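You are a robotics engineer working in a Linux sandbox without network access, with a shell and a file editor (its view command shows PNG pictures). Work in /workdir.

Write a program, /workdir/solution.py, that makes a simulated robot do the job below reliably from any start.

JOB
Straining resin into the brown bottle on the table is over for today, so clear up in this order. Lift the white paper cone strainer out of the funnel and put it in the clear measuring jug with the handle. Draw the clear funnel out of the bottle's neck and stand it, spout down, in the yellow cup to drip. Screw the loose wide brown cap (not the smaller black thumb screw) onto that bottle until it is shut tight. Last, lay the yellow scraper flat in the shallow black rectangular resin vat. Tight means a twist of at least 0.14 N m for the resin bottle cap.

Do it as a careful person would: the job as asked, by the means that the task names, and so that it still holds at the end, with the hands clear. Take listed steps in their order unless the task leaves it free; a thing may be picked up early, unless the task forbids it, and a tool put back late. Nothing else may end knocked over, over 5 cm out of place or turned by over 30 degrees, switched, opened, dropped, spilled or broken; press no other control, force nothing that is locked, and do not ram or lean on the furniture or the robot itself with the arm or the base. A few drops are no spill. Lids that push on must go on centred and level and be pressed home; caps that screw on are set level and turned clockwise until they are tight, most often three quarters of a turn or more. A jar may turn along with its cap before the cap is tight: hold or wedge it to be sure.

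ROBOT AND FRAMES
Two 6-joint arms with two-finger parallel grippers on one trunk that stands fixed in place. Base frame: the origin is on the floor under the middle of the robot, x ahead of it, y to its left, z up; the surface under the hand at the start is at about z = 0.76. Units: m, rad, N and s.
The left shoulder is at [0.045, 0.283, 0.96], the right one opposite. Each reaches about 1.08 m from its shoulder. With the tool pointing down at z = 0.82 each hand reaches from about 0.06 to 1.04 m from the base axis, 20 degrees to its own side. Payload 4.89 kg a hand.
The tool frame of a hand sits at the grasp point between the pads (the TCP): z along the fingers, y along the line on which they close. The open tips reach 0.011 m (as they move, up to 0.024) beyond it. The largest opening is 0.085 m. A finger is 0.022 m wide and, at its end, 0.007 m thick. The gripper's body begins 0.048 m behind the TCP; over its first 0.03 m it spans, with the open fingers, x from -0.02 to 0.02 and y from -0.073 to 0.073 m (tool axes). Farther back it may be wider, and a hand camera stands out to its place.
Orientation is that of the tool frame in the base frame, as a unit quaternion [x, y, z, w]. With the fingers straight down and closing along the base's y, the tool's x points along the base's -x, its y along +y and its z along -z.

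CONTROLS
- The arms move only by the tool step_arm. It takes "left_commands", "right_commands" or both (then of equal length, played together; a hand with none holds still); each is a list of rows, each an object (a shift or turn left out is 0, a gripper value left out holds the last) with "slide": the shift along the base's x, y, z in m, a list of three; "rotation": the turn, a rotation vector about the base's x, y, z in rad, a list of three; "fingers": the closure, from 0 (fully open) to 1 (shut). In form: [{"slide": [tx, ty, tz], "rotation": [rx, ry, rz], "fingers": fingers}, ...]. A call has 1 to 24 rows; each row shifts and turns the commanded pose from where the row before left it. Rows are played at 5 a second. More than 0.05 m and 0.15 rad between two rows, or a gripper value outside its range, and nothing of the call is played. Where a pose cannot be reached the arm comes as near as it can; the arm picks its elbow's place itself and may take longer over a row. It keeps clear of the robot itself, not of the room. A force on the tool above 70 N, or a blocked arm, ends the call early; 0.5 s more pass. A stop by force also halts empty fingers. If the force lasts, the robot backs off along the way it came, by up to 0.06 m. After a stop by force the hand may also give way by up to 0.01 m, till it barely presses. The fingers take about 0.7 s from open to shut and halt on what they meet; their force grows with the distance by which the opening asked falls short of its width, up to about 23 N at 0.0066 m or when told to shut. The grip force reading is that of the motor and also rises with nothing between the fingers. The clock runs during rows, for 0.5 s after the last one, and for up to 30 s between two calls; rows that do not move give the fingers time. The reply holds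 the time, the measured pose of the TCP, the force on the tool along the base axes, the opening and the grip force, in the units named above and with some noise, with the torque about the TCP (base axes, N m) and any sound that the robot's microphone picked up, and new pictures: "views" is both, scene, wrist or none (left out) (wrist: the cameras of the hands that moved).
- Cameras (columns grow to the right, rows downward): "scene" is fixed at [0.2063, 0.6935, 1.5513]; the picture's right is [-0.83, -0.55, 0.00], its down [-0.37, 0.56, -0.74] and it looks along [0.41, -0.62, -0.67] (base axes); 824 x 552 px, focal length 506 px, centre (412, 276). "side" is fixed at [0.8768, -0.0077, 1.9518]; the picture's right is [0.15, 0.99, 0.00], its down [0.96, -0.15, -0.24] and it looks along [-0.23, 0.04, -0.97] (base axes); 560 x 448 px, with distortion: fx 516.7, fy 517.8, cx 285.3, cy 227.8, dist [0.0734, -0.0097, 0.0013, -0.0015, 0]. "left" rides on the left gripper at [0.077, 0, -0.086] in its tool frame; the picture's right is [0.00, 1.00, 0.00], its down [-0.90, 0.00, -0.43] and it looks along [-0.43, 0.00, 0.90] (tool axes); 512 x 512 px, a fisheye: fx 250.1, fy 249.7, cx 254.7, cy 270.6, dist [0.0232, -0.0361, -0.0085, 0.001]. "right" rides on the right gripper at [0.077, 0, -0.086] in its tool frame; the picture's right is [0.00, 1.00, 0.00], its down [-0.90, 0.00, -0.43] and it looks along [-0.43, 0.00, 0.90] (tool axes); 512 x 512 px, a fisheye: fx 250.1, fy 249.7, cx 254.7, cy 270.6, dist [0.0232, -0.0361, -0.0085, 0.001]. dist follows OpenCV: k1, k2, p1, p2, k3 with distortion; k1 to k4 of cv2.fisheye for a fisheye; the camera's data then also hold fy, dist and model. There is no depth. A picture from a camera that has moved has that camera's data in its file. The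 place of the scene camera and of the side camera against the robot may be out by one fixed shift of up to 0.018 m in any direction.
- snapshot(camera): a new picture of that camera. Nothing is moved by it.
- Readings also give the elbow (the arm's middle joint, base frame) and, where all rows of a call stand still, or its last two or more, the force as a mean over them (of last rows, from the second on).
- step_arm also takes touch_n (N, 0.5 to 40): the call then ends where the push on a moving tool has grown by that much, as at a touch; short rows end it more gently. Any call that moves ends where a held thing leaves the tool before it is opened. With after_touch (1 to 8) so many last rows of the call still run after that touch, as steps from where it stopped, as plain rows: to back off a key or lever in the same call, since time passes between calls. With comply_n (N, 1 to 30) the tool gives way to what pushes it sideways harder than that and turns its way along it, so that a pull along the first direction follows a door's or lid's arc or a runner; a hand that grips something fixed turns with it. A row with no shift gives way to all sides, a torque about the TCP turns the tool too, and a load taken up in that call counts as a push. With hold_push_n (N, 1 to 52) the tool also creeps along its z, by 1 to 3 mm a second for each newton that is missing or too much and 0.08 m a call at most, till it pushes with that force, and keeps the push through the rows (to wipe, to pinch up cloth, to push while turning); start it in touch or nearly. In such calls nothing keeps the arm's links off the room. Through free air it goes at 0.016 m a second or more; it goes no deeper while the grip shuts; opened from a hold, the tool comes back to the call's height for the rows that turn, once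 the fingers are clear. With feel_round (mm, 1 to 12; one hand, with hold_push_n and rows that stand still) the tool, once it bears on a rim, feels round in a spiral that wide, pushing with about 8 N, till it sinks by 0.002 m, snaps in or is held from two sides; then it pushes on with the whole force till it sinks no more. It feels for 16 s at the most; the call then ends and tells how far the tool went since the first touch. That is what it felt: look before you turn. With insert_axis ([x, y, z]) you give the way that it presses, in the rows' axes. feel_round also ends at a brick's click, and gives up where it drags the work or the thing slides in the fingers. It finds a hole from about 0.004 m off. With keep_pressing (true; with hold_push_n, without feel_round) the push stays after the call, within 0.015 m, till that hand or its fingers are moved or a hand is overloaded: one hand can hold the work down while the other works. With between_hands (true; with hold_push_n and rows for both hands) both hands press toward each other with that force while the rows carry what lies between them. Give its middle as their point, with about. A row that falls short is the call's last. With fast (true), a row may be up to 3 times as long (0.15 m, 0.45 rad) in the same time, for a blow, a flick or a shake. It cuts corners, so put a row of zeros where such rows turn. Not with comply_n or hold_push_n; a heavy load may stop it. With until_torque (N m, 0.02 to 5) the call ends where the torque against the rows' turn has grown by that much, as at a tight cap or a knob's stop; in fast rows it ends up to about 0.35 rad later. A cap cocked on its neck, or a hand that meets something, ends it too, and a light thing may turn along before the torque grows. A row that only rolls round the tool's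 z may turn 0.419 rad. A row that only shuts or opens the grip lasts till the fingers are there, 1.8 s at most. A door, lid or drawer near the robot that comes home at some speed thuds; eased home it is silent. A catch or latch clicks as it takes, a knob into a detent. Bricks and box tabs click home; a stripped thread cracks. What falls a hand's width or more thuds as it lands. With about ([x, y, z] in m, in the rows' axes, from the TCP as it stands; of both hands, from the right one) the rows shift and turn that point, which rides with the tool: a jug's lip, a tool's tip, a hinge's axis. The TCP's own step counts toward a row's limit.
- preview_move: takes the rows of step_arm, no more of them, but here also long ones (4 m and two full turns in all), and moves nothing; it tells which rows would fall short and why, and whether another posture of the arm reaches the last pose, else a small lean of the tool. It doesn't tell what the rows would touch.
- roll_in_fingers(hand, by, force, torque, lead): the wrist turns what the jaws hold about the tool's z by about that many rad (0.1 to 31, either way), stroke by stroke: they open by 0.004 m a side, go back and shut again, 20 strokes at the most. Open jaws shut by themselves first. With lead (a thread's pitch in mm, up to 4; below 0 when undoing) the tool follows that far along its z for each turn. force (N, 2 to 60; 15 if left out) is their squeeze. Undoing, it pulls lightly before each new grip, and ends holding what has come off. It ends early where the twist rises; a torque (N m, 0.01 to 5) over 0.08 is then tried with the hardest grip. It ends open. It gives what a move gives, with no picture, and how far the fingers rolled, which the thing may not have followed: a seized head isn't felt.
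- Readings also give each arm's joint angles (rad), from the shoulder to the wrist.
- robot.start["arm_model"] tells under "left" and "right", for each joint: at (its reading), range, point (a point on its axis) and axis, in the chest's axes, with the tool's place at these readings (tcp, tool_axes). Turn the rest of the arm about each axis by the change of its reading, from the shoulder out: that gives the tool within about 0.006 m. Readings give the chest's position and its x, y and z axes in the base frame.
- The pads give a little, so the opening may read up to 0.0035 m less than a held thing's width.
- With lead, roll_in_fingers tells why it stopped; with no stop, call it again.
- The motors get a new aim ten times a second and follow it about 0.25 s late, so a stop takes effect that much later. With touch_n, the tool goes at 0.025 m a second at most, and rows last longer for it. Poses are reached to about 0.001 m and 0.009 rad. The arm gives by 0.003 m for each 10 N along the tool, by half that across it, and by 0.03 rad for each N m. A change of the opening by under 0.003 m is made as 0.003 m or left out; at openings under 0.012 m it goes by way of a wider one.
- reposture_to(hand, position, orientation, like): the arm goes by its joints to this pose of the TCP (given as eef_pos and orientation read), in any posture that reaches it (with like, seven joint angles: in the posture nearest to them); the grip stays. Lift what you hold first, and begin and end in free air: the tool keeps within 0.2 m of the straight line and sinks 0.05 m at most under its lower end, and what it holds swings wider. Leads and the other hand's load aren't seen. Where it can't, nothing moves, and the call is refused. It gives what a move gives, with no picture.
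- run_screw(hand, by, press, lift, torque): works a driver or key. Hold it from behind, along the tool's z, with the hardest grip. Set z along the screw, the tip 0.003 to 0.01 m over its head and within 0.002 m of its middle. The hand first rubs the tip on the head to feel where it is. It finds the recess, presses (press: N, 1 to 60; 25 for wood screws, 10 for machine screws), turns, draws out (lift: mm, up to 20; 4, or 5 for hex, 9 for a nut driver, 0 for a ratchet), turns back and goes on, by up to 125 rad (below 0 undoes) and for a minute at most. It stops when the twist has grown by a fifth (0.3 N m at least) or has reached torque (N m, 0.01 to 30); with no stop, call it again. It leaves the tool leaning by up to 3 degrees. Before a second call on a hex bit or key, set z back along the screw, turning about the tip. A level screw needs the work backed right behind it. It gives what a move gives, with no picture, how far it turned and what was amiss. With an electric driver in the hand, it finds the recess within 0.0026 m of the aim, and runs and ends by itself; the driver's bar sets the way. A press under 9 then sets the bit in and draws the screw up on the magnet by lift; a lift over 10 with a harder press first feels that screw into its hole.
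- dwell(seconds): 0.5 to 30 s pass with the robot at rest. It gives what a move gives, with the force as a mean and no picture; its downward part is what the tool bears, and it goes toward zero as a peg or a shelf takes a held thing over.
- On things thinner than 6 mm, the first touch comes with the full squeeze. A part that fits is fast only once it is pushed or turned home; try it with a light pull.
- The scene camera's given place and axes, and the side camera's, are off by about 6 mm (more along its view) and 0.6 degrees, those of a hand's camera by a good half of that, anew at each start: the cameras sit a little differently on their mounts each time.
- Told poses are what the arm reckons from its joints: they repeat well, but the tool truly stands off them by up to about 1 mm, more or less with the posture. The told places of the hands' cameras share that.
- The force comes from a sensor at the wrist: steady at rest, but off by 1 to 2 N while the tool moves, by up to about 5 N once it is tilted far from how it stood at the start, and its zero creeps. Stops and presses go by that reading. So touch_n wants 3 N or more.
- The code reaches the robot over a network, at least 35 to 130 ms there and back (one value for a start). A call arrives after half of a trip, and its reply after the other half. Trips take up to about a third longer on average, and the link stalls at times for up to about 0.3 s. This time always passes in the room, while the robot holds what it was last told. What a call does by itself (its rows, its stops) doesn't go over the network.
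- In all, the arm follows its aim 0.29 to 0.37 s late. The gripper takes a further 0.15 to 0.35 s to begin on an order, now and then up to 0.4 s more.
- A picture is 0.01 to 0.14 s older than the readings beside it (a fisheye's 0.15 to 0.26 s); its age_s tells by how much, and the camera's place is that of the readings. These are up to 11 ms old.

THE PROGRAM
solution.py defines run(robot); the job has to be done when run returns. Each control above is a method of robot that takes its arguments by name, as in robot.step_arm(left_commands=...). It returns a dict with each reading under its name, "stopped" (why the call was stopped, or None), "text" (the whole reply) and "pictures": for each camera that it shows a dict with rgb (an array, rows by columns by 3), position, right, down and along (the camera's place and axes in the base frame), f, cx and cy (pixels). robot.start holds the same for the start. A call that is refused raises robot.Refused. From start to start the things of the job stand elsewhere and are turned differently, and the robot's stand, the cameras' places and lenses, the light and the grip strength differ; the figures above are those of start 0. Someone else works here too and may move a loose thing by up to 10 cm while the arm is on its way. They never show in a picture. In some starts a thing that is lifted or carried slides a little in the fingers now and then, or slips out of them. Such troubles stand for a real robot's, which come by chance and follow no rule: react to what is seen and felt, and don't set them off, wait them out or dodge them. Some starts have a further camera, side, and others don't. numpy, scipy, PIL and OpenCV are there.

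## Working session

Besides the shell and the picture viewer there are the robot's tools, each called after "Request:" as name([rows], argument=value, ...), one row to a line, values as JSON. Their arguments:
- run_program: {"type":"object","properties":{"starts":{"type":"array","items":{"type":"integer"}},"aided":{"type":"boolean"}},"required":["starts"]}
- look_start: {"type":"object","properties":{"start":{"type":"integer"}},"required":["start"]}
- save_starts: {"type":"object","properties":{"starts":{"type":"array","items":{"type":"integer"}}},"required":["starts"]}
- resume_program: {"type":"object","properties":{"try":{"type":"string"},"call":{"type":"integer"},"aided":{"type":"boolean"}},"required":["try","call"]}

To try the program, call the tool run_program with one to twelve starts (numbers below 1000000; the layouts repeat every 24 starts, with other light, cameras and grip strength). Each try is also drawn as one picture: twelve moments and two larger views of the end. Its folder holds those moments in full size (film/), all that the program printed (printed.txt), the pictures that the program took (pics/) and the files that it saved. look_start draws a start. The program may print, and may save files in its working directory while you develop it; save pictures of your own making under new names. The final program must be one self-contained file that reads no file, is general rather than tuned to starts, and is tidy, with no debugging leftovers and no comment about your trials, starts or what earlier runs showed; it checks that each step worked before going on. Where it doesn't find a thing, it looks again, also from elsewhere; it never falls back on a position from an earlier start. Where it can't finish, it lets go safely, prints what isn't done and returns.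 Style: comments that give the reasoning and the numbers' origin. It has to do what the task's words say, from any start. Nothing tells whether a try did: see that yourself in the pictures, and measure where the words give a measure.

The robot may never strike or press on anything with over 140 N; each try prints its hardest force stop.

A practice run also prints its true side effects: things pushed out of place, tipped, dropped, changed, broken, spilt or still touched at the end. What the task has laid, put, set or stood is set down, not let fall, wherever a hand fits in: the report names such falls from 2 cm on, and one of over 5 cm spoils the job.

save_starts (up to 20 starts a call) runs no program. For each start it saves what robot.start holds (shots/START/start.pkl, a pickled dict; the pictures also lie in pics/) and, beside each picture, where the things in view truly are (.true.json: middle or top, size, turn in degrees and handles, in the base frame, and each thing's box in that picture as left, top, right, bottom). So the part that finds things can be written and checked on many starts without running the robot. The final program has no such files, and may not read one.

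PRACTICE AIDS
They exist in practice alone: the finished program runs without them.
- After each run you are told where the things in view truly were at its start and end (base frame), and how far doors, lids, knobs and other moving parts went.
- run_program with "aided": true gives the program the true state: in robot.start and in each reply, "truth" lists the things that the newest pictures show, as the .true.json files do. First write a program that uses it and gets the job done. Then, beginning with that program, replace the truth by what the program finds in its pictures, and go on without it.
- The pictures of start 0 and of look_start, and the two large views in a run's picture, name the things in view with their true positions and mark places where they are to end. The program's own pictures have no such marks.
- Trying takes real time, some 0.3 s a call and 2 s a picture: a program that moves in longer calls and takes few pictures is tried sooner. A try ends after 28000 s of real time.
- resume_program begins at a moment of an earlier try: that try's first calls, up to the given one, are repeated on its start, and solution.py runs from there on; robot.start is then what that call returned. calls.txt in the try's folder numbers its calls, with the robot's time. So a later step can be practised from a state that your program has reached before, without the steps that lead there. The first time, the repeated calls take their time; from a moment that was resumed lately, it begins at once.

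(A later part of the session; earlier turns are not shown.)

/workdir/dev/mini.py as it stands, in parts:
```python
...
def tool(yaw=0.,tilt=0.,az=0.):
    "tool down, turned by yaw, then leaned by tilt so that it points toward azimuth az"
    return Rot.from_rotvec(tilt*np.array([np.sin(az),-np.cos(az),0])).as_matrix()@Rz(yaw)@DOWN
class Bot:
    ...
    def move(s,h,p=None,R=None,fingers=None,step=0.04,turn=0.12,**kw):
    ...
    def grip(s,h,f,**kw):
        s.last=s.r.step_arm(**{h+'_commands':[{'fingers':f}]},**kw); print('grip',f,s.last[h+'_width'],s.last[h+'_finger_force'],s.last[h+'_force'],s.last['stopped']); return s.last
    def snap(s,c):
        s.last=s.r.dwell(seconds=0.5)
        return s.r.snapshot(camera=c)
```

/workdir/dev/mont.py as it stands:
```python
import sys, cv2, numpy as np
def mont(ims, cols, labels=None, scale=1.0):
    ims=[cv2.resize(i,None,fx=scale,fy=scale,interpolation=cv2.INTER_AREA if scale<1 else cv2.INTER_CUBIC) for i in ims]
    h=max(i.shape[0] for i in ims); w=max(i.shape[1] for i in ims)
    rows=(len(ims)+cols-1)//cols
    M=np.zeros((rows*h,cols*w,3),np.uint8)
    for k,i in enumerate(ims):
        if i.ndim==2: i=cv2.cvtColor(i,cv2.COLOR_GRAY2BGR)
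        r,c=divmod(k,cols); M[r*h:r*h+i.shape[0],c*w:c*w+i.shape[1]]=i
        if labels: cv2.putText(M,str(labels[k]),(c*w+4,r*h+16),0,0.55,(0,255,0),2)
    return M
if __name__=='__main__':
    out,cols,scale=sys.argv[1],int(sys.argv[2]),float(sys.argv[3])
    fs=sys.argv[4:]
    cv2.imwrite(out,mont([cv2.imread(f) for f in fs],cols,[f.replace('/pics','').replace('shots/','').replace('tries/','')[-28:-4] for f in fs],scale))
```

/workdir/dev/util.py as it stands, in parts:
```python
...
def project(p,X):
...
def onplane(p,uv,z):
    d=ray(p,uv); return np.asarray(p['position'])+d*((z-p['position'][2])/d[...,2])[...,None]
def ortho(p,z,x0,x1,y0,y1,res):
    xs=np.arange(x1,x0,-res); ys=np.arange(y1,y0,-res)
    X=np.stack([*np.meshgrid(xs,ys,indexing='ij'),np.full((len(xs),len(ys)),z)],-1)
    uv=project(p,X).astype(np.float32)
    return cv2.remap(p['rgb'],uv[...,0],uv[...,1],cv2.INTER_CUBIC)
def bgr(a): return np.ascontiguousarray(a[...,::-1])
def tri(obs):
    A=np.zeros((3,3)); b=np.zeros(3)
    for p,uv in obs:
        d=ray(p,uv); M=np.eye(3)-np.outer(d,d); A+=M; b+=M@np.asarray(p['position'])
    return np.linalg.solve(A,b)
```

Request:
run_program(starts=[0])

```text
start 0: the program ran to its end; ended at 42 s after 37 calls; force stops 0; side effects: none; picture: runs/003_start0/film.png
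truly, at the start (base frame, m): paint strainer middle [0.846, 0.03, 0.98], turned -44.0 degrees; measuring jug middle [0.587, 0.436, 0.832], turned 121.0 degrees; funnel middle [0.849, 0.027, 0.934], turned -44.0 degrees; plastic beaker top [0.521, -0.29, 0.764], turned -41.0 degrees; grey resin bottle middle [0.846, 0.03, 0.844], turned -86.0 degrees; plastic scraper middle [0.627, 0.021, 0.765], turned -131.0 degrees; vat top [0.688, -0.312, 0.764], turned 106.0 degrees; plastic cup middle [0.521, -0.29, 0.81], turned -41.0 degrees; resin vat middle [0.688, -0.312, 0.773], turned 106.0 degrees; spray trigger middle [0.871, -0.466, 0.924], turned to -0.0 degrees (shut 0.0, open 26.0)
truly, at the end (base frame, m): paint strainer middle [0.846, 0.03, 0.98], turned -44.0 degrees; measuring jug middle [0.587, 0.436, 0.832], turned 121.0 degrees; funnel middle [0.849, 0.027, 0.934], turned -44.0 degrees; plastic beaker top [0.521, -0.29, 0.764], turned -41.0 degrees; grey resin bottle middle [0.846, 0.03, 0.844], turned -86.0 degrees; plastic scraper middle [0.627, 0.021, 0.765], turned -131.0 degrees; vat top [0.688, -0.312, 0.764], turned 106.0 degrees; printed plaque middle [0.853, 0.441, 0.844], turned -121.0 degrees; small easel middle [0.852, 0.442, 0.821], turned -121.0 degrees; easel back leg middle [0.886, 0.421, 0.819], turned to -0.0 degrees (shut 0.0, open 34.0); plastic cup middle [0.521, -0.29, 0.81], turned -41.0 degrees; spray trigger middle [0.871, -0.466, 0.924], turned to -0.0 degrees (shut 0.0, open 26.0); left table drawer middle [0.65, 0.266, 0.658], slid to 0.0 (shut 0.0, open 0.33); resin vat middle [0.688, -0.312, 0.773], turned 106.0 degrees; wash tub lid middle [0.765, -0.512, 0.852], turned -90.0 degrees; crumpled paper towel middle [0.892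, 0.259, 0.765], its own corners [[0.886, 0.328, 0.764], [0.833, 0.251, 0.76], [0.913, 0.115, 0.766], [0.936, 0.267, 0.76]], 82% lying open
truly, parts that move: spray trigger turns from 0 (shut) to 26 (open) degrees: -0 at the start, -0 to -0 on the way, -0 at the end; lamp swing arm turns from 0 (shut) to 80 (open) degrees: 0 at the start, 0 to 0 on the way, 0 at the end; middle table drawer slides from 0 (shut) to 330 (open) mm: 0 at the start, 0 to 0 on the way, 0 at the end; left table drawer slides from 0 (shut) to 330 (open) mm: 0 at the start, 0 to 0 on the way, 0 at the end; printer power switch slides from 0 (shut) to 9 (open) mm: -0 at the start, -0 to -0 on the way, -0 at the end; right vat clamp turns from 0 (shut) to 90 (open) degrees: 0 at the start, 0 to 0 on the way, 0 at the end; printer carriage slides from -88 (shut) to 55 (open) mm: -0 at the start, -0 to -0 on the way, -0 at the end; easel back leg turns from 0 (shut) to 34 (open) degrees: -0 at the start, -0 to -0 on the way, -0 at the end
dict_keys(['stopped', 'text', 'taken', 'pictures'])
taken
right at [ 0.6202 -0.2694  1.2004] err [0.0002 0.0006 0.0004] F [-2.8, 6.1, -1.8] w 0.085 t 2.6
right at [ 0.6201 -0.051   1.2005] err [ 0.0001 -0.001   0.0005] F [-3.1, 6.5, -1.4] w 0.085 t 6.5
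right at [ 0.6596 -0.1999  1.079 ] err [-0.0004  0.0001 -0.001 ] F [-2.3, 5.1, -1.6] w 0.085 t 10.2
right at [ 0.7001 -0.3093  0.9211] err [0.0001 0.0007 0.0011] F [0.4, 0.5, -0.5] w 0.085 t 13.4
right at [ 0.5604 -0.2904  0.9295] err [ 0.0004 -0.0004 -0.0005] F [0.3, -0.1, -0.2] w 0.085 t 16.2
right at [0.6598 0.0208 0.9306] err [-0.0002  0.0008  0.0006] F [0.6, -0.5, -0.3] w 0.085 t 19.8
right at [0.6601 0.0199 0.8395] err [ 0.0001 -0.0001 -0.0005] F [0.2, 0.5, -0.4] w 0.085 t 21.1
right at [0.66   0.0193 0.9303] err [ 0.     -0.0007  0.0003] F [-0.1, 0.1, -1.2] w 0.085 t 23.5
right at [ 0.6999 -0.0499  1.0001] err [-0.0001  0.0001  0.0001] F [-2.0, 4.6, -1.1] w 0.085 t 25.8
right at [ 0.7401 -0.0302  0.9302] err [ 0.0001 -0.0002  0.0002] F [-2.1, 4.7, -0.7] w 0.085 t 28.2
right at [ 0.6203 -0.3001  1.1511] err [ 0.0003 -0.0001  0.0011] F [0.5, 0.9, -1.2] w 0.085 t 32.0
left at [0.7996 0.0497 1.1302] err [-0.0004 -0.0003  0.0002] F [-0.1, 1.3, 0.7] w 0.085 t 34.7
left at [0.7398 0.0799 1.0803] err [-0.0002 -0.0001  0.0003] F [-1.2, 1.2, 1.8] w 0.085 t 37.1
left at [0.6195 0.4305 1.0002] err [-0.0005  0.0005  0.0002] F [0.2, -0.2, -0.4] w 0.085 t 41.0
time: 42.0
left_eef_pos: [0.6196, 0.4302, 1.0001]
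left_orientation: [-0.005, 1.0, 0.0, 0.002]
left_force: [0.2, -0.1, 0.0]
left_mean force: [0.4, -0.12, -0.11]
left_moment: [0.03, 0.01, -0.01]
left_width: 0.085
left_finger_force: 0.2
left_joint angles: [-0.26, 0.178, 0.0, 1.749, 1.93, 1.571, -0.25]
left_elbow: [0.135, 0.4329, 1.3782]
right_eef_pos: [0.6204, -0.3002, 1.1513]
right_orientation: [0.0, 1.0, 0.0, 0.002]
right_force: [-0.4, 0.2, -0.2]
right_mean force: [-0.47, 0.17, -0.28]
right_moment: [-0.03, -0.06, -0.01]
right_width: 0.085
right_finger_force: 0.0
right_joint angles: [-0.026, 0.152, 0.0, 1.386, 1.543, 1.571, -0.026]
right_elbow: [0.1239, -0.4149, 1.3801]
chest position: [-0.0, -0.0, 0.96]
chest axes: [[1.0, 0.0, 0.0], [0.0, 1.0, 0.0], [0.0, 0.0, 1.0]]
```

```bash
cd /workdir; ls runs/003_start0 runs/003_start0/pics; head -5 runs/003_start0/calls.txt; cat runs/003_start0/pics/005*.json; python3 dev/mont.py out/m1.png 4 0.95 $(ls runs/003_start0/pics/*.png | grep -v 000_ | tail -11)
```

```text
runs/003_start0:
calls.txt
film
film.png
pics
printed.txt
solution.py

runs/003_start0/pics:
000_left.json
000_left.png
000_right.json
000_right.png
000_scene.json
000_scene.png
000_side.json
000_side.png
001_left.json
001_left.png
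004_right.json
004_right.png
008_right.json
008_right.png
011_right.json
011_right.png
015_right.json
015_right.png
018_right.json
018_right.png
023_right.json
023_right.png
028_right.json
028_right.png
031_right.json
031_right.png
036_left.json
036_left.png
040_left.json
040_left.png
043_left.json
043_left.png
1 0.1 s snapshot
2 2.6 s step_arm
3 3.6 s dwell
4 3.7 s snapshot
5 6.5 s step_armcat: 'runs/003_start0/pics/005*.json': No such file or directory
```

View /workdir/out/m1.png

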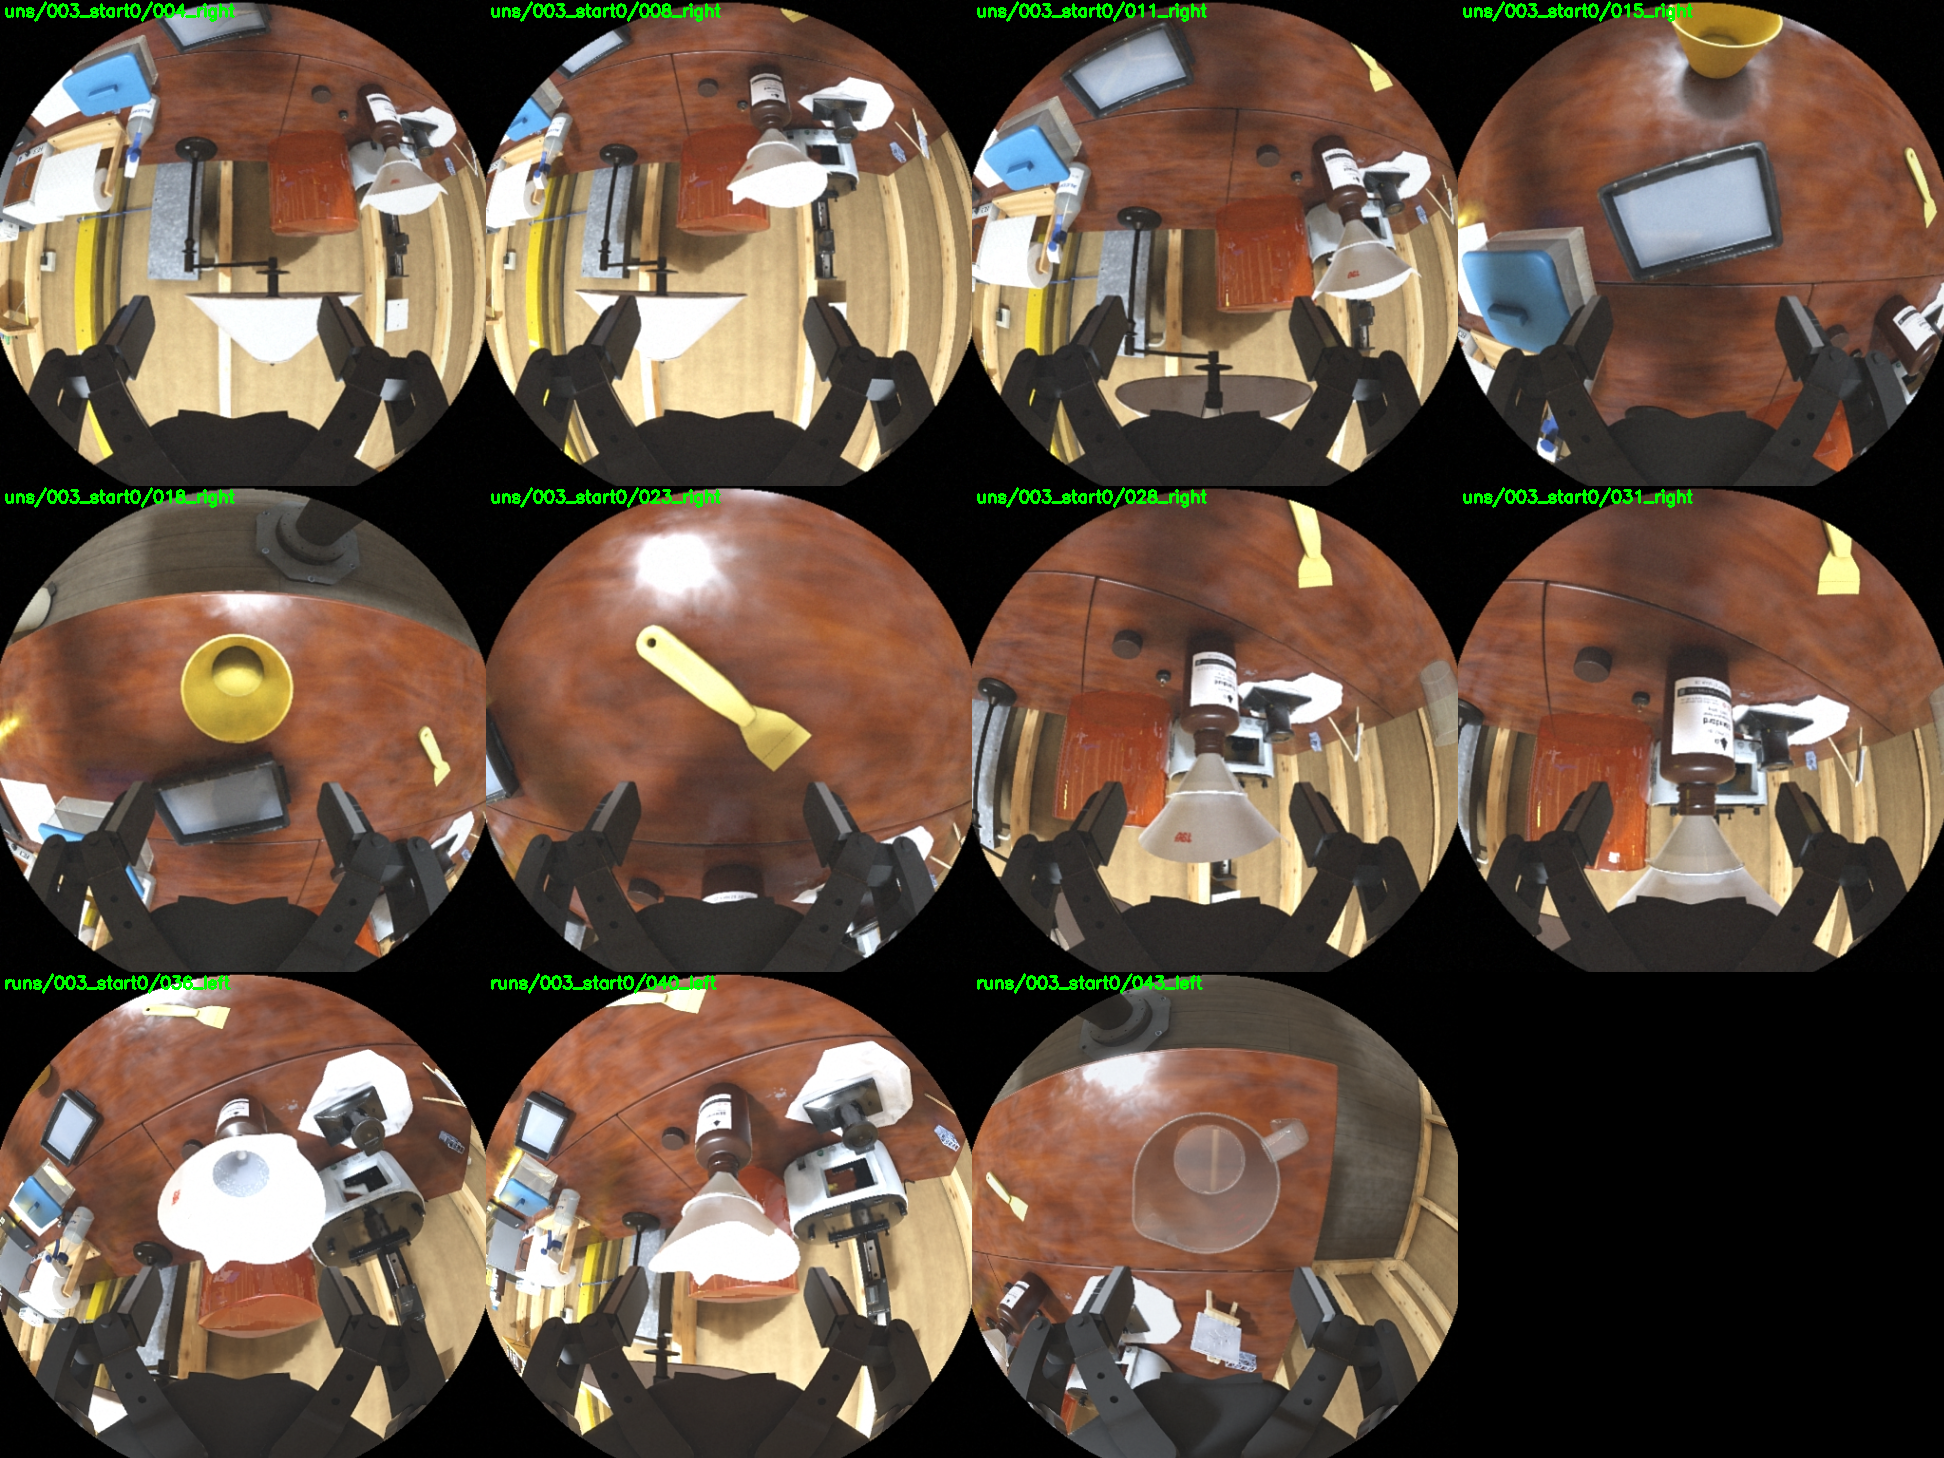

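```bash
cd /workdir; cat >> dev/util.py <<'EOF'
def load(f):
    f=f[:-4] if f.endswith('.png') else f
    p=json.load(open(f+'.json'))
    for k in ('position','right','down','along','dist'):
        if k in p: p[k]=np.array(p[k],float)
    p['rgb']=cv2.imread(f+'.png')[...,::-1].copy(); return p
def elev(p,c,z0,z1,w,res,grid=0.01):
    "view on the upright plane through c that faces the camera"
    d=np.array([c[0],c[1],0])-np.array([*p['position'][:2],0]); d/=np.linalg.norm(d); r=np.array([d[1],-d[0],0])
    zs=np.arange(z1,z0,-res); ss=np.arange(-w,w,res)
    X=np.array([c[0],c[1],0])+ss[None,:,None]*r+zs[:,None,None]*np.array([0,0,1.])
    uv=project(p,X).astype(np.float32); im=bgr(cv2.remap(p['rgb'],uv[...,0],uv[...,1],cv2.INTER_CUBIC))
    if grid:
        for z in np.arange(np.ceil(z0/grid)*grid,z1,grid):
            y=int(round((z1-z)/res)); cv2.line(im,(0,y),(6,y),(0,255,0)); cv2.putText(im,f'{z*1000:.0f}',(8,y+4),0,0.35,(0,255,0))
            for s in np.arange(-np.floor(w/grid)*grid,w,grid): im[min(y,len(zs)-1),min(int(round((s+w)/res)),len(ss)-1)]=(0,255,0) if abs(s)>1e-6 else (0,0,255)
    return im
def top(p,c,z,w,res,grid=0.01):
    im=bgr(ortho(p,z,c[0]-w,c[0]+w,c[1]-w,c[1]+w,res)); n=im.shape[0]
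    if grid:
        for a in np.arange(-np.floor(w/grid)*grid,w,grid):
            for b in np.arange(-np.floor(w/grid)*grid,w,grid):
                im[min(int(round((a+w)/res)),n-1),min(int(round((b+w)/res)),im.shape[1]-1)]=(0,255,0) if abs(a)+abs(b)>1e-6 else (0,0,255)
    return im
EOF
python3 - <<'EOF'
import sys; sys.path.insert(0,'dev')
from util import *
R='runs/003_start0/pics/'
ims=[elev(load(R+f),(0.846,0.03),0.74,1.06,0.11,0.0004) for f in ['028_right','031_right','040_left']]
cv2.imwrite('out/m1.png',mont(ims,3))
EOF
```

```text
(no output)
```

View /workdir/out/m1.png

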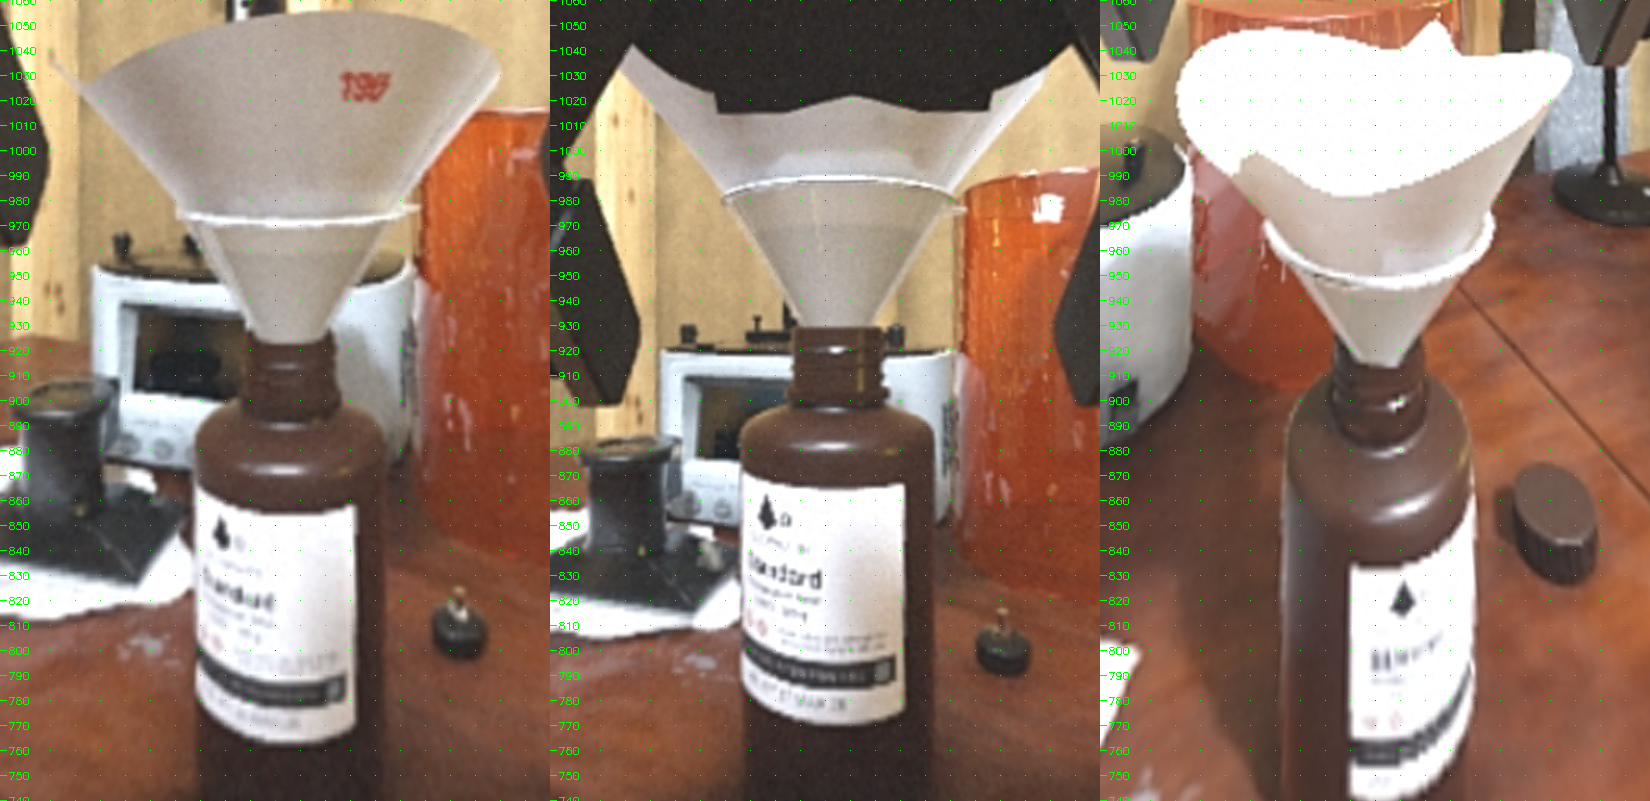

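```bash
cd /workdir; python3 - <<'EOF'
import sys; sys.path.insert(0,'dev')
from util import *
R='runs/003_start0/pics/'
k=1/0.95
def P(f,x,y,c,r): return (load(R+f),((x-486*c)*k,(y-486*r)*k))
cap=tri([P('004_right',321,93,0,0),P('008_right',708,87,1,0),P('011_right',1268,154,2,0),P('028_right',1128,644,2,1),P('031_right',1592,664,3,1),P('040_left',674,1138,1,2)]); print('cap',cap)
print('lamp hub',tri([P('004_right',273,272,0,0),P('008_right',664,269,1,0),P('011_right',1214,367,2,0)]))
print('lamp top',tri([P('004_right',272,361,0,0),P('008_right',660,359,1,0)]))
print('lamp foot',tri([P('004_right',195,148,0,0),P('008_right',618,153,1,0),P('011_right',1139,216,2,0)]))
print('lamp knee',tri([P('004_right',191,267,0,0),P('008_right',605,266,1,0),P('011_right',1132,345,2,0)]))
print('spray',tri([P('004_right',134,155,0,0),P('008_right',544,160,1,0),P('011_right',1057,241,2,0)]))
from scipy.optimize import least_squares
p=load(R+'011_right')
obs=[P('011_right',x,y,2,0) for x,y in [(1114,390),(1150,378),(1214,376),(1280,381),(1313,394)]]+[P('004_right',186,294,0,0),P('004_right',361,294,0,0),P('008_right',576,290,1,0),P('008_right',746,294,1,0)]
def res(q):
    a=np.linspace(0,2*np.pi,3000); C=np.stack([q[0]+q[3]*np.cos(a),q[1]+q[3]*np.sin(a),q[2]+0*a],-1); out=[]
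    for i,(p,u) in enumerate(obs):
        uv=project(p,C); d=np.linalg.norm(uv-u,axis=1).min(); out.append(d)
        if i>=5: out.append((uv[:,0].min() if i%2 else uv[:,0].max())-u[0])
    return out
r=least_squares(res,[1.08,-0.2,1.22,0.19],diff_step=1e-3); print(r.x,r.fun.round(1))
ims=[elev(load(R+'031_right'),cap,0.74,0.80,0.04,0.00016),top(load(R+'023_right'),(0.627,0.021),0.765,0.08,0.00032),top(load(R+'015_right'),(0.688,-0.312),0.787,0.11,0.00044),top(load(R+'018_right'),(0.521,-0.29),0.86,0.05,0.0002),top(load(R+'043_left'),(0.595,0.424),0.905,0.11,0.00044),top(load(R+'040_left'),cap,0.778,0.04,0.00016)]
cv2.imwrite('out/m1.png',mont(ims,3))
EOF
```

```text
cap [ 0.88080931 -0.09383734  0.76343166]
lamp hub [ 1.03189459 -0.19854059  1.14752257]
lamp top [ 1.01716827 -0.20301333  1.34762969]
lamp foot [ 1.13827255 -0.41609231  0.75519447]
lamp knee [ 1.14444062 -0.41042783  1.12474549]
spray [ 0.86066507 -0.46570354  0.93693282]
[ 1.02016264 -0.20063563  1.19899449  0.18764941] [ 1.8  0.6  0.8  3.2  1.2  0.5 -0.8  0.   1.3  0.7 -1.4  0.9 -0.3]
```

View /workdir/out/m1.png

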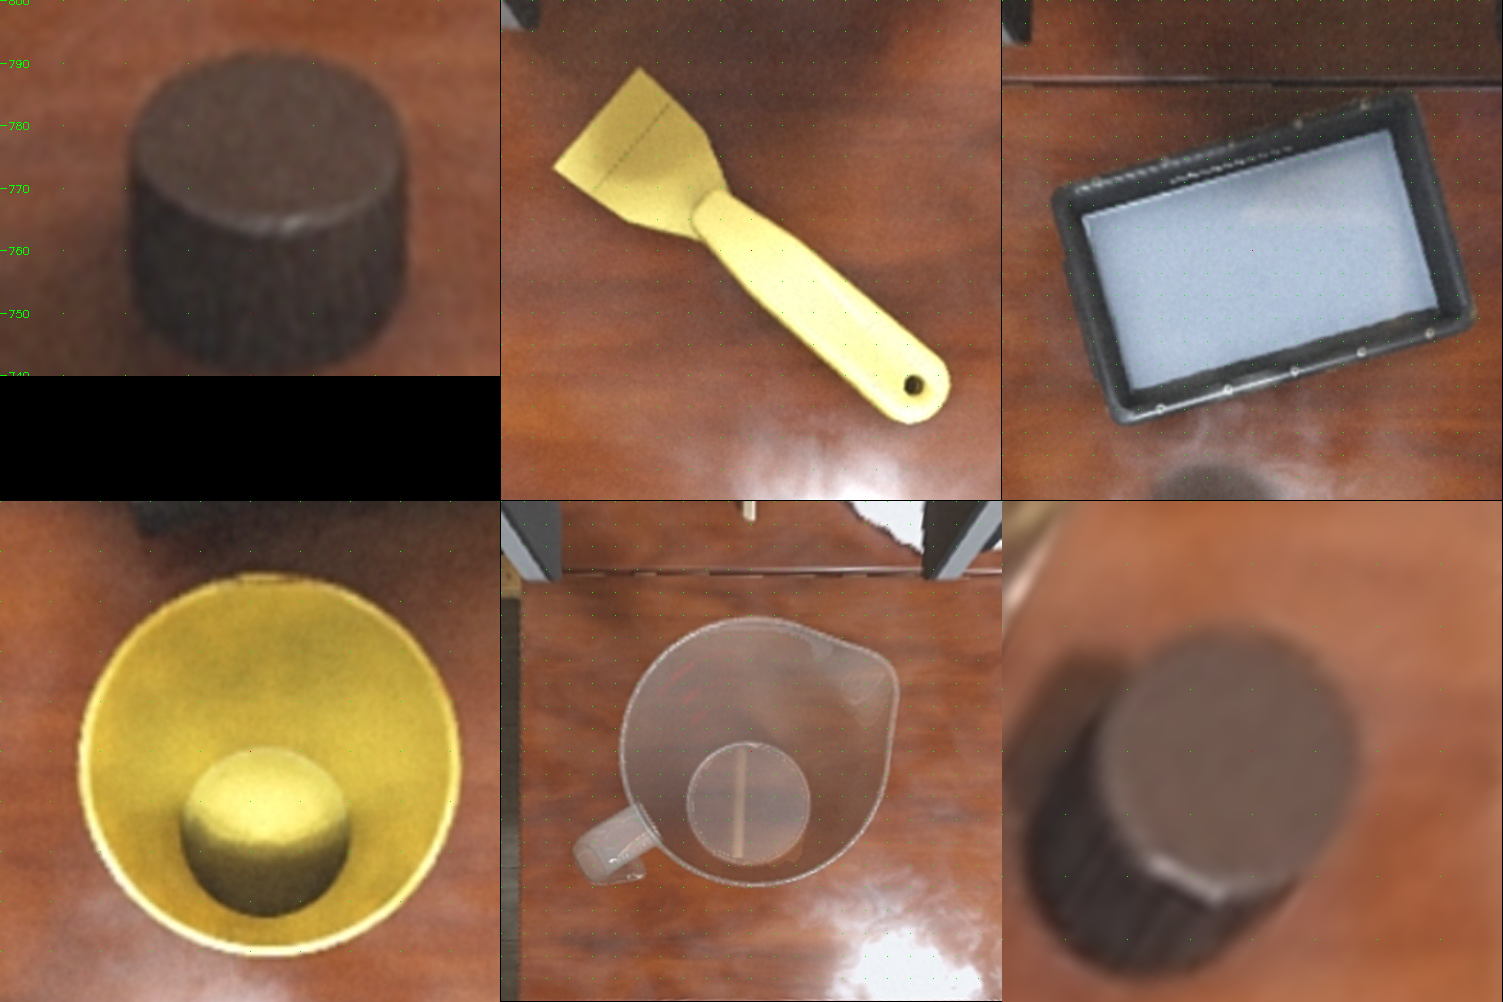

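```bash
cd /workdir; cat > /tmp/body.py <<'EOF'
def run(robot):
    b=Bot(robot)
    for h,sg in (('left',1),('right',-1)):
        b.move(h,[0.60,0.25*sg,1.15],tool(0,0.55,0)); b.snap(h)
        b.move(h,[0.55,0.32*sg,1.12],tool(-1.3*sg,0.2,-1.3*sg)); b.snap(h)
        b.move(h,[0.58,0.20*sg,1.12],tool(0,0.2,0))
        b.move(h,[0.58,0.20*sg,1.12],tool(1.3*sg,0.2,1.3*sg)); b.snap(h)
        b.move(h,[0.50,0.30*sg,1.2],tool(0))
    # the left gripper seen by the right camera
    b.move('left',[0.50,0.10,1.15],tool(0))
    b.move('right',[0.50,-0.12,1.22],tool(1.57,1.1,1.57)); b.snap('right')
    b.move('left',None,tool(-1.57)); b.snap('right')
    b.grip('left',1); b.snap('right');b.snap('left')
    b.grip('left',0.7); b.snap('right')
    b.grip('left',0)
    b.move('right',[0.50,-0.30,1.2],tool(0))
    b.move('left',None,tool(0))
    c=np.array([0.846,0.03,1.0])
    for az,tilt,d in ((-0.4,0.2,0.12),(-0.4,0.6,0.10),(-1.0,0.9,0.12),(-1.5,0.8,0.13),(0.2,0.9,0.12),(0.2,0.5,0.13)):
        R=tool(az,tilt,az); 
        cam=c-(d+0.1)*(R@np.array([-0.43,0,0.9]))
        p=cam-R@np.array([0.077,0,-0.086]); print(p)
        b.move('left',p-0.06*R[:,2],R); b.move('left',p-0.02*R[:,2],R); b.snap('left'); b.move('left',p-0.08*R[:,2],R)
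EOF
cat dev/mini.py /tmp/body.py > solution.py; python3 - <<'EOF'
import sys; sys.path.insert(0,'dev')
from mini import *
c=np.array([0.846,0.03,1.0])
for az,tilt,d in ((-0.4,0.2,0.12),(-0.4,0.6,0.10),(-1.0,0.9,0.12),(-1.5,0.8,0.13),(0.2,0.9,0.12),(0.2,0.5,0.13)):
    R=tool(az,tilt,az); cam=c-(d+0.1)*(R@np.array([-0.43,0,0.9])); p=cam-R@np.array([0.077,0,-0.086]); p=p-0.02*R[:,2]; W=p-0.242*R[:,2]
    print(p.round(3),W.round(3),np.hypot(*(W[:2]-[1.02,-0.2])).round(3))
EOF
```

```text
[0.806 0.047 1.126] [0.762 0.066 1.363] 0.371
[0.78  0.058 1.089] [0.654 0.111 1.289] 0.48
[0.784 0.126 1.068] [0.682 0.286 1.219] 0.592
[0.838 0.146 1.083] [0.825 0.319 1.251] 0.555
[0.734 0.007 1.068] [ 0.548 -0.03   1.219] 0.501
[0.761 0.013 1.113] [ 0.647 -0.01   1.326] 0.418
```

Request:
run_program(starts=[0])

```text
start 0: the program ran to its end; ended at 93 s after 70 calls; force stops 0; side effects: none; picture: runs/004_start0/film.png
truly, at the start (base frame, m): paint strainer middle [0.846, 0.03, 0.98], turned -44.0 degrees; measuring jug middle [0.587, 0.436, 0.832], turned 121.0 degrees; funnel middle [0.849, 0.027, 0.934], turned -44.0 degrees; plastic beaker top [0.521, -0.29, 0.764], turned -41.0 degrees; grey resin bottle middle [0.846, 0.03, 0.844], turned -86.0 degrees; plastic scraper middle [0.627, 0.021, 0.765], turned -131.0 degrees; vat top [0.688, -0.312, 0.764], turned 106.0 degrees; plastic cup middle [0.521, -0.29, 0.81], turned -41.0 degrees; resin vat middle [0.688, -0.312, 0.773], turned 106.0 degrees; spray trigger middle [0.871, -0.466, 0.924], turned to -0.0 degrees (shut 0.0, open 26.0)
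truly, at the end (base frame, m): paint strainer middle [0.846, 0.03, 0.98], turned -44.0 degrees; measuring jug middle [0.587, 0.436, 0.832], turned 121.0 degrees; funnel middle [0.849, 0.027, 0.934], turned -44.0 degrees; plastic beaker top [0.521, -0.29, 0.764], turned -41.0 degrees; grey resin bottle middle [0.846, 0.03, 0.844], turned -86.0 degrees; plastic scraper middle [0.627, 0.021, 0.765], turned -131.0 degrees; vat top [0.688, -0.312, 0.764], turned 106.0 degrees; lamp swing arm middle [1.043, -0.206, 1.241], turned to 0.0 degrees (shut 0.0, open 80.0); plastic cup middle [0.521, -0.29, 0.81], turned -41.0 degrees; resin bottle cap middle [0.879, -0.089, 0.771], turned -90.0 degrees; plate thumb screw middle [0.941, -0.011, 0.768], turned -90.0 degrees
truly, parts that move: spray trigger turns from 0 (shut) to 26 (open) degrees: -0 at the start, -0 to -0 on the way, -0 at the end; lamp swing arm turns from 0 (shut) to 80 (open) degrees: 0 at the start, 0 to 0 on the way, 0 at the end; right vat clamp turns from 0 (shut) to 90 (open) degrees: 0 at the start, 0 to 0 on the way, 0 at the end; printer carriage slides from -88 (shut) to 55 (open) mm: -0 at the start, -0 to -0 on the way, -0 at the end; left vat clamp turns from 0 (shut) to 90 (open) degrees: 0 at the start, 0 to 0 on the way, 0 at the end; printer power switch slides from 0 (shut) to 9 (open) mm: -0 at the start, -0 to -0 on the way, -0 at the end; printer print button slides from 0 (shut) to 2 (open) mm: -0 at the start, -0 to -0 on the way, -0 at the end; printer clean button slides from 0 (shut) to 2 (open) mm: -0 at the start, -0 to -0 on the way, -0 at the end
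[0.5    0.1002 1.1499] err [ 0.      0.0002 -0.0001] F [0.4, 1.1, 0.4] w 0.085 t 35.8
right at [ 0.4996 -0.1206  1.2216] err [-0.0004 -0.0006  0.0016] F [3.9, 1.8, 0.7] w 0.085 t 39.7
left at [0.5002 0.1008 1.1503] err [0.0001 0.0001 0.0002] F [0.0, 1.1, -0.2] w 0.085 t 44.3
grip 1 0.0 18.3 [-0.3, 0.9, 0.0] None
grip 0.7 0.0261 0.0 [0.0, 1.0, 0.1] None
grip 0 0.085 0.0 [-0.3, 0.9, 0.1] None
right at [ 0.4989 -0.2996  1.2002] err [-0.0011  0.0004  0.0002] F [0.0, 0.7, 0.3] w 0.085 t 57.4
left at [0.5002 0.1009 1.1502] err [-0.0002 -0.0001  0.    ] F [0.3, 0.9, -0.6] w 0.085 t 60.9
[0.80961796 0.04538208 1.10627088]
left at [0.7985 0.0493 1.1654] err [-0.0001 -0.0007  0.0003] F [-0.8, 0.7, -0.2] w 0.085 t 63.2
left at [0.8061 0.0471 1.1256] err [ 0.0001  0.0002 -0.0003] F [0.0, 1.0, 0.8] w 0.085 t 64.3
left at [0.7948 0.0518 1.184 ] err [-0.0002  0.0002 -0.0007] F [-0.1, 0.8, -0.6] w 0.085 t 66.5
[0.79027175 0.05356153 1.07249977]
left at [0.7598 0.0666 1.1224] err [ 0.0007 -0.0002  0.0004] F [0.3, 1.8, 1.2] w 0.085 t 68.0
left at [0.7798 0.0574 1.0883] err [-0.0001 -0.0006 -0.0007] F [-1.0, 2.0, 0.6] w 0.085 t 69.0
left at [0.7482 0.0716 1.139 ] err [-0.0005  0.0004  0.0005] F [-0.6, 1.9, 1.1] w 0.085 t 71.3
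[0.79268678 0.11303042 1.05583376]
left at [0.768  0.1529 1.0943] err [0.0007 0.0003 0.0012] F [1.6, 2.9, 3.6] w 0.085 t 73.2
left at [0.7842 0.1255 1.0675] err [-0.     -0.0007 -0.0008] F [1.9, 2.1, 3.0] w 0.085 t 74.2
left at [0.7589 0.166  1.1055] err [ 0.0001  0.0002 -0.0001] F [0.3, 2.5, 3.2] w 0.085 t 76.5
[0.83878071 0.13180231 1.06859141]
left at [0.836  0.1738 1.1105] err [ 0.0003 -0.0009  0.0001] F [1.3, 1.7, 3.6] w 0.085 t 78.2
left at [0.838  0.1464 1.0825] err [ 0.0002  0.0003 -0.    ] F [2.5, 0.9, 2.7] w 0.085 t 79.1
left at [0.8348 0.1892 1.1235] err [ 0.0001  0.0002 -0.0008] F [1.5, 2.0, 3.2] w 0.085 t 81.3
[0.74929394 0.01039671 1.05583376]
left at [0.7024 0.0015 1.0939] err [-0.0008  0.0004  0.0008] F [-1.7, 0.7, 0.5] w 0.085 t 85.0
left at [0.734  0.0077 1.0685] err [0.0001 0.0004 0.0002] F [-2.3, 0.3, 1.6] w 0.085 t 86.1
left at [ 0.688  -0.0024  1.1054] err [ 0.0001 -0.0003 -0.0002] F [-1.6, 0.9, 0.4] w 0.085 t 88.3
[0.7703099  0.01465686 1.09568807]
left at [0.7418 0.0096 1.149 ] err [-0.0003  0.0007  0.0007] F [-1.4, 1.4, 0.2] w 0.085 t 89.8
left at [0.7605 0.0126 1.1131] err [-0.0004 -0.0002 -0.0001] F [-1.7, 1.4, -0.2] w 0.085 t 90.9
left at [0.7329 0.0068 1.1654] err [ 0.0002 -0.0002 -0.0005] F [-1.1, 0.4, -0.2] w 0.085 t 93.1
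```

```bash
cd /workdir; ls runs/004_start0/pics/*.png | xargs -n1 basename | tr '\n' ' '
cat > /tmp/cal.py <<'EOF'
import sys,time; sys.path.insert(0,'/workdir/dev')
from util import *
from scipy.optimize import least_squares
from scipy.spatial.transform import Rotation as Rot
def shifted(p,q):
    B=np.stack([p['right'],p['down'],p['along']]); p=dict(p)
    p['position']=p['position']+q[:3]@B
    p['right'],p['down'],p['along']=Rot.from_rotvec(q[3:6]).as_matrix().T@B
    return p
def calib(ps,verbose=True):
    q=np.zeros(7); res=0.0015; x0,x1,y0,y1=0.40,1.05,-0.6,0.6
    for it in range(2):
        G=[]
        for p in ps:
            pp=shifted(p,q); im=ortho(pp,0.76,x0,x1,y0,y1,res).astype(np.float32)
            xs=np.arange(x1,x0,-res); ys=np.arange(y1,y0,-res); X=np.stack([*np.meshgrid(xs,ys,indexing='ij'),np.full((len(xs),len(ys)),0.76)],-1)
            d=X-pp['position']; dist=np.linalg.norm(d,axis=-1); uv=project(pp,X)
            ok=(d@pp['along']/dist>0.6)&(-d[...,2]/dist>0.6)&(uv[...,1]<300)
            s=cv2.GaussianBlur(im,(0,0),1.5); ok&=(s[...,0]>1.25*s[...,1])&(s[...,1]>s[...,2])
            g=np.log(im.sum(-1)+30); g=cv2.GaussianBlur(g,(0,0),1.2)-cv2.GaussianBlur(g,(0,0),6)
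            G.append((g,ok,pp,X))
        M=[]; h=18; w=9 if it==0 else 3
        for a in range(len(ps)):
            for b in range(a+1,len(ps)):
                ga,oa,pa,X=G[a]; gb,ob,pb,_=G[b]; both=cv2.blur((oa&ob).astype(np.float32),(2*h+13,2*h+13))
                for i in range(h+w,ga.shape[0]-h-w,h):
                    for j in range(h+w,ga.shape[1]-h-w,h):
                        if both[i,j]<0.95: continue
                        c=cv2.matchTemplate(gb[i-h-w:i+h+w+1,j-h-w:j+h+w+1],ga[i-h:i+h+1,j-h:j+h+1],cv2.TM_CCOEFF_NORMED)
                        u,v=np.unravel_index(c.argmax(),c.shape)
                        if c[u,v]<0.6 or min(u,v)==0 or max(u,v)==2*w: continue
                        g=np.array([c[u+1,v]-c[u-1,v],c[u,v+1]-c[u,v-1]])/2
                        xy=(c[u+1,v+1]+c[u-1,v-1]-c[u+1,v-1]-c[u-1,v+1])/4
                        H=-np.array([[c[u+1,v]+c[u-1,v]-2*c[u,v],xy],[xy,c[u,v+1]+c[u,v-1]-2*c[u,v]]])
                        if np.linalg.eigvalsh(H)[0]<=1e-3: continue
                        s=np.array([u-w,v-w])+np.linalg.solve(H,g)
                        M.append((a,b,project(pa,X[i,j]),project(pb,X[i,j]-np.array([*s,0])*res),np.linalg.cholesky(H/(1.05-c[u,v])).T))
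        A=np.array([m[0] for m in M]); B=np.array([m[1] for m in M]); UA=np.array([m[2] for m in M]); UB=np.array([m[3] for m in M]); W=np.array([m[4] for m in M])
        def f(q,raw=False):
            PA=np.zeros((len(M),3)); PB=PA.copy()
            for k,p in enumerate(ps):
                pp=shifted(p,q); PA[A==k]=onplane(pp,UA[A==k],0.76+q[6]); PB[B==k]=onplane(pp,UB[B==k],0.76+q[6])
            e=(PA-PB)[:,:2]*1000
            if raw: return e
            return np.r_[np.einsum('nij,nj->ni',W,e).ravel(),q[:3]/0.004,q[3:6]/0.008,q[6]/ZS]
        r=least_squares(f,q,loss='soft_l1',f_scale=0.3,x_scale=0.001); q=r.x
        if verbose: print(len(M),'mm',(q[:3]*1000).round(2),'deg',np.degrees(q[3:6]).round(2),'dz',round(q[6]*1000,2),'med err before',np.median(np.linalg.norm(f(q*0,1),axis=1)).round(2),'after',np.median(np.linalg.norm(f(q,1),axis=1)).round(2))
    return q
ZS=0.005
if __name__=='__main__':
  for ZS in (0.005,0.00001):
    for h in ('left','right'):
        fs=sorted(glob.glob(f'/workdir/runs/004_start0/pics/*_{h}.png'))[:4]
        t=time.time(); calib([load(f) for f in fs]); print(time.time()-t)
    calib([load(f) for f in sorted(glob.glob('/workdir/runs/003_start0/pics/*_right.png'))])
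EOF
cp /tmp/cal.py dev/cal.py; python3 dev/cal.py;  python3 dev/mont.py out/m1.png 4 0.9 $(ls runs/004_start0/pics/*.png | tail -11)
```

```text
000_left.png 000_right.png 000_scene.png 000_side.png 003_left.png 007_left.png 012_left.png 017_right.png 021_right.png 026_right.png 032_right.png 036_right.png 040_right.png 042_left.png 045_right.png 054_left.png 060_left.png 066_left.png 072_left.png 078_left.png 084_left.png 585 mm [ 0.99  1.37 -1.17] deg [-0.2   0.12 -0.27] dz 1.42 med err before 3.36 after 0.34
607 mm [ 1.11  1.23 -1.16] deg [-0.21  0.11 -0.28] dz 1.42 med err before 3.34 after 0.33
0.8996067047119141
447 mm [3.15 0.44 6.12] deg [ 0.01  0.55 -0.09] dz -1.41 med err before 8.89 after 0.69
674 mm [ 2.88 -0.01  6.24] deg [-0.02  0.59 -0.08] dz -1.88 med err before 10.01 after 0.74
0.8464515209197998
535 mm [2.55 1.73 6.42] deg [ 0.07  0.69 -0.13] dz -0.05 med err before 3.07 after 0.77
500 mm [2.35 1.83 6.48] deg [ 0.08  0.71 -0.12] dz -0.06 med err before 3.05 after 0.75
585 mm [ 1.02  0.55 -1.21] deg [-0.24  0.11 -0.27] dz 0.0 med err before 3.36 after 0.35
606 mm [ 1.13  0.41 -1.21] deg [-0.25  0.1  -0.28] dz 0.0 med err before 3.33 after 0.32
0.8560366630554199
447 mm [3.14 1.24 6.3 ] deg [ 0.07  0.54 -0.1 ] dz -0.0 med err before 8.89 after 0.74
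682 mm [2.77 1.13 6.45] deg [ 0.05  0.6  -0.1 ] dz -0.0 med err before 10.02 after 0.77
0.8396689891815186
535 mm [2.54 1.77 6.41] deg [ 0.07  0.69 -0.13] dz -0.0 med err before 3.07 after 0.76
500 mm [2.35 1.88 6.46] deg [ 0.08  0.71 -0.12] dz -0.0 med err before 3.06 after 0.75
```

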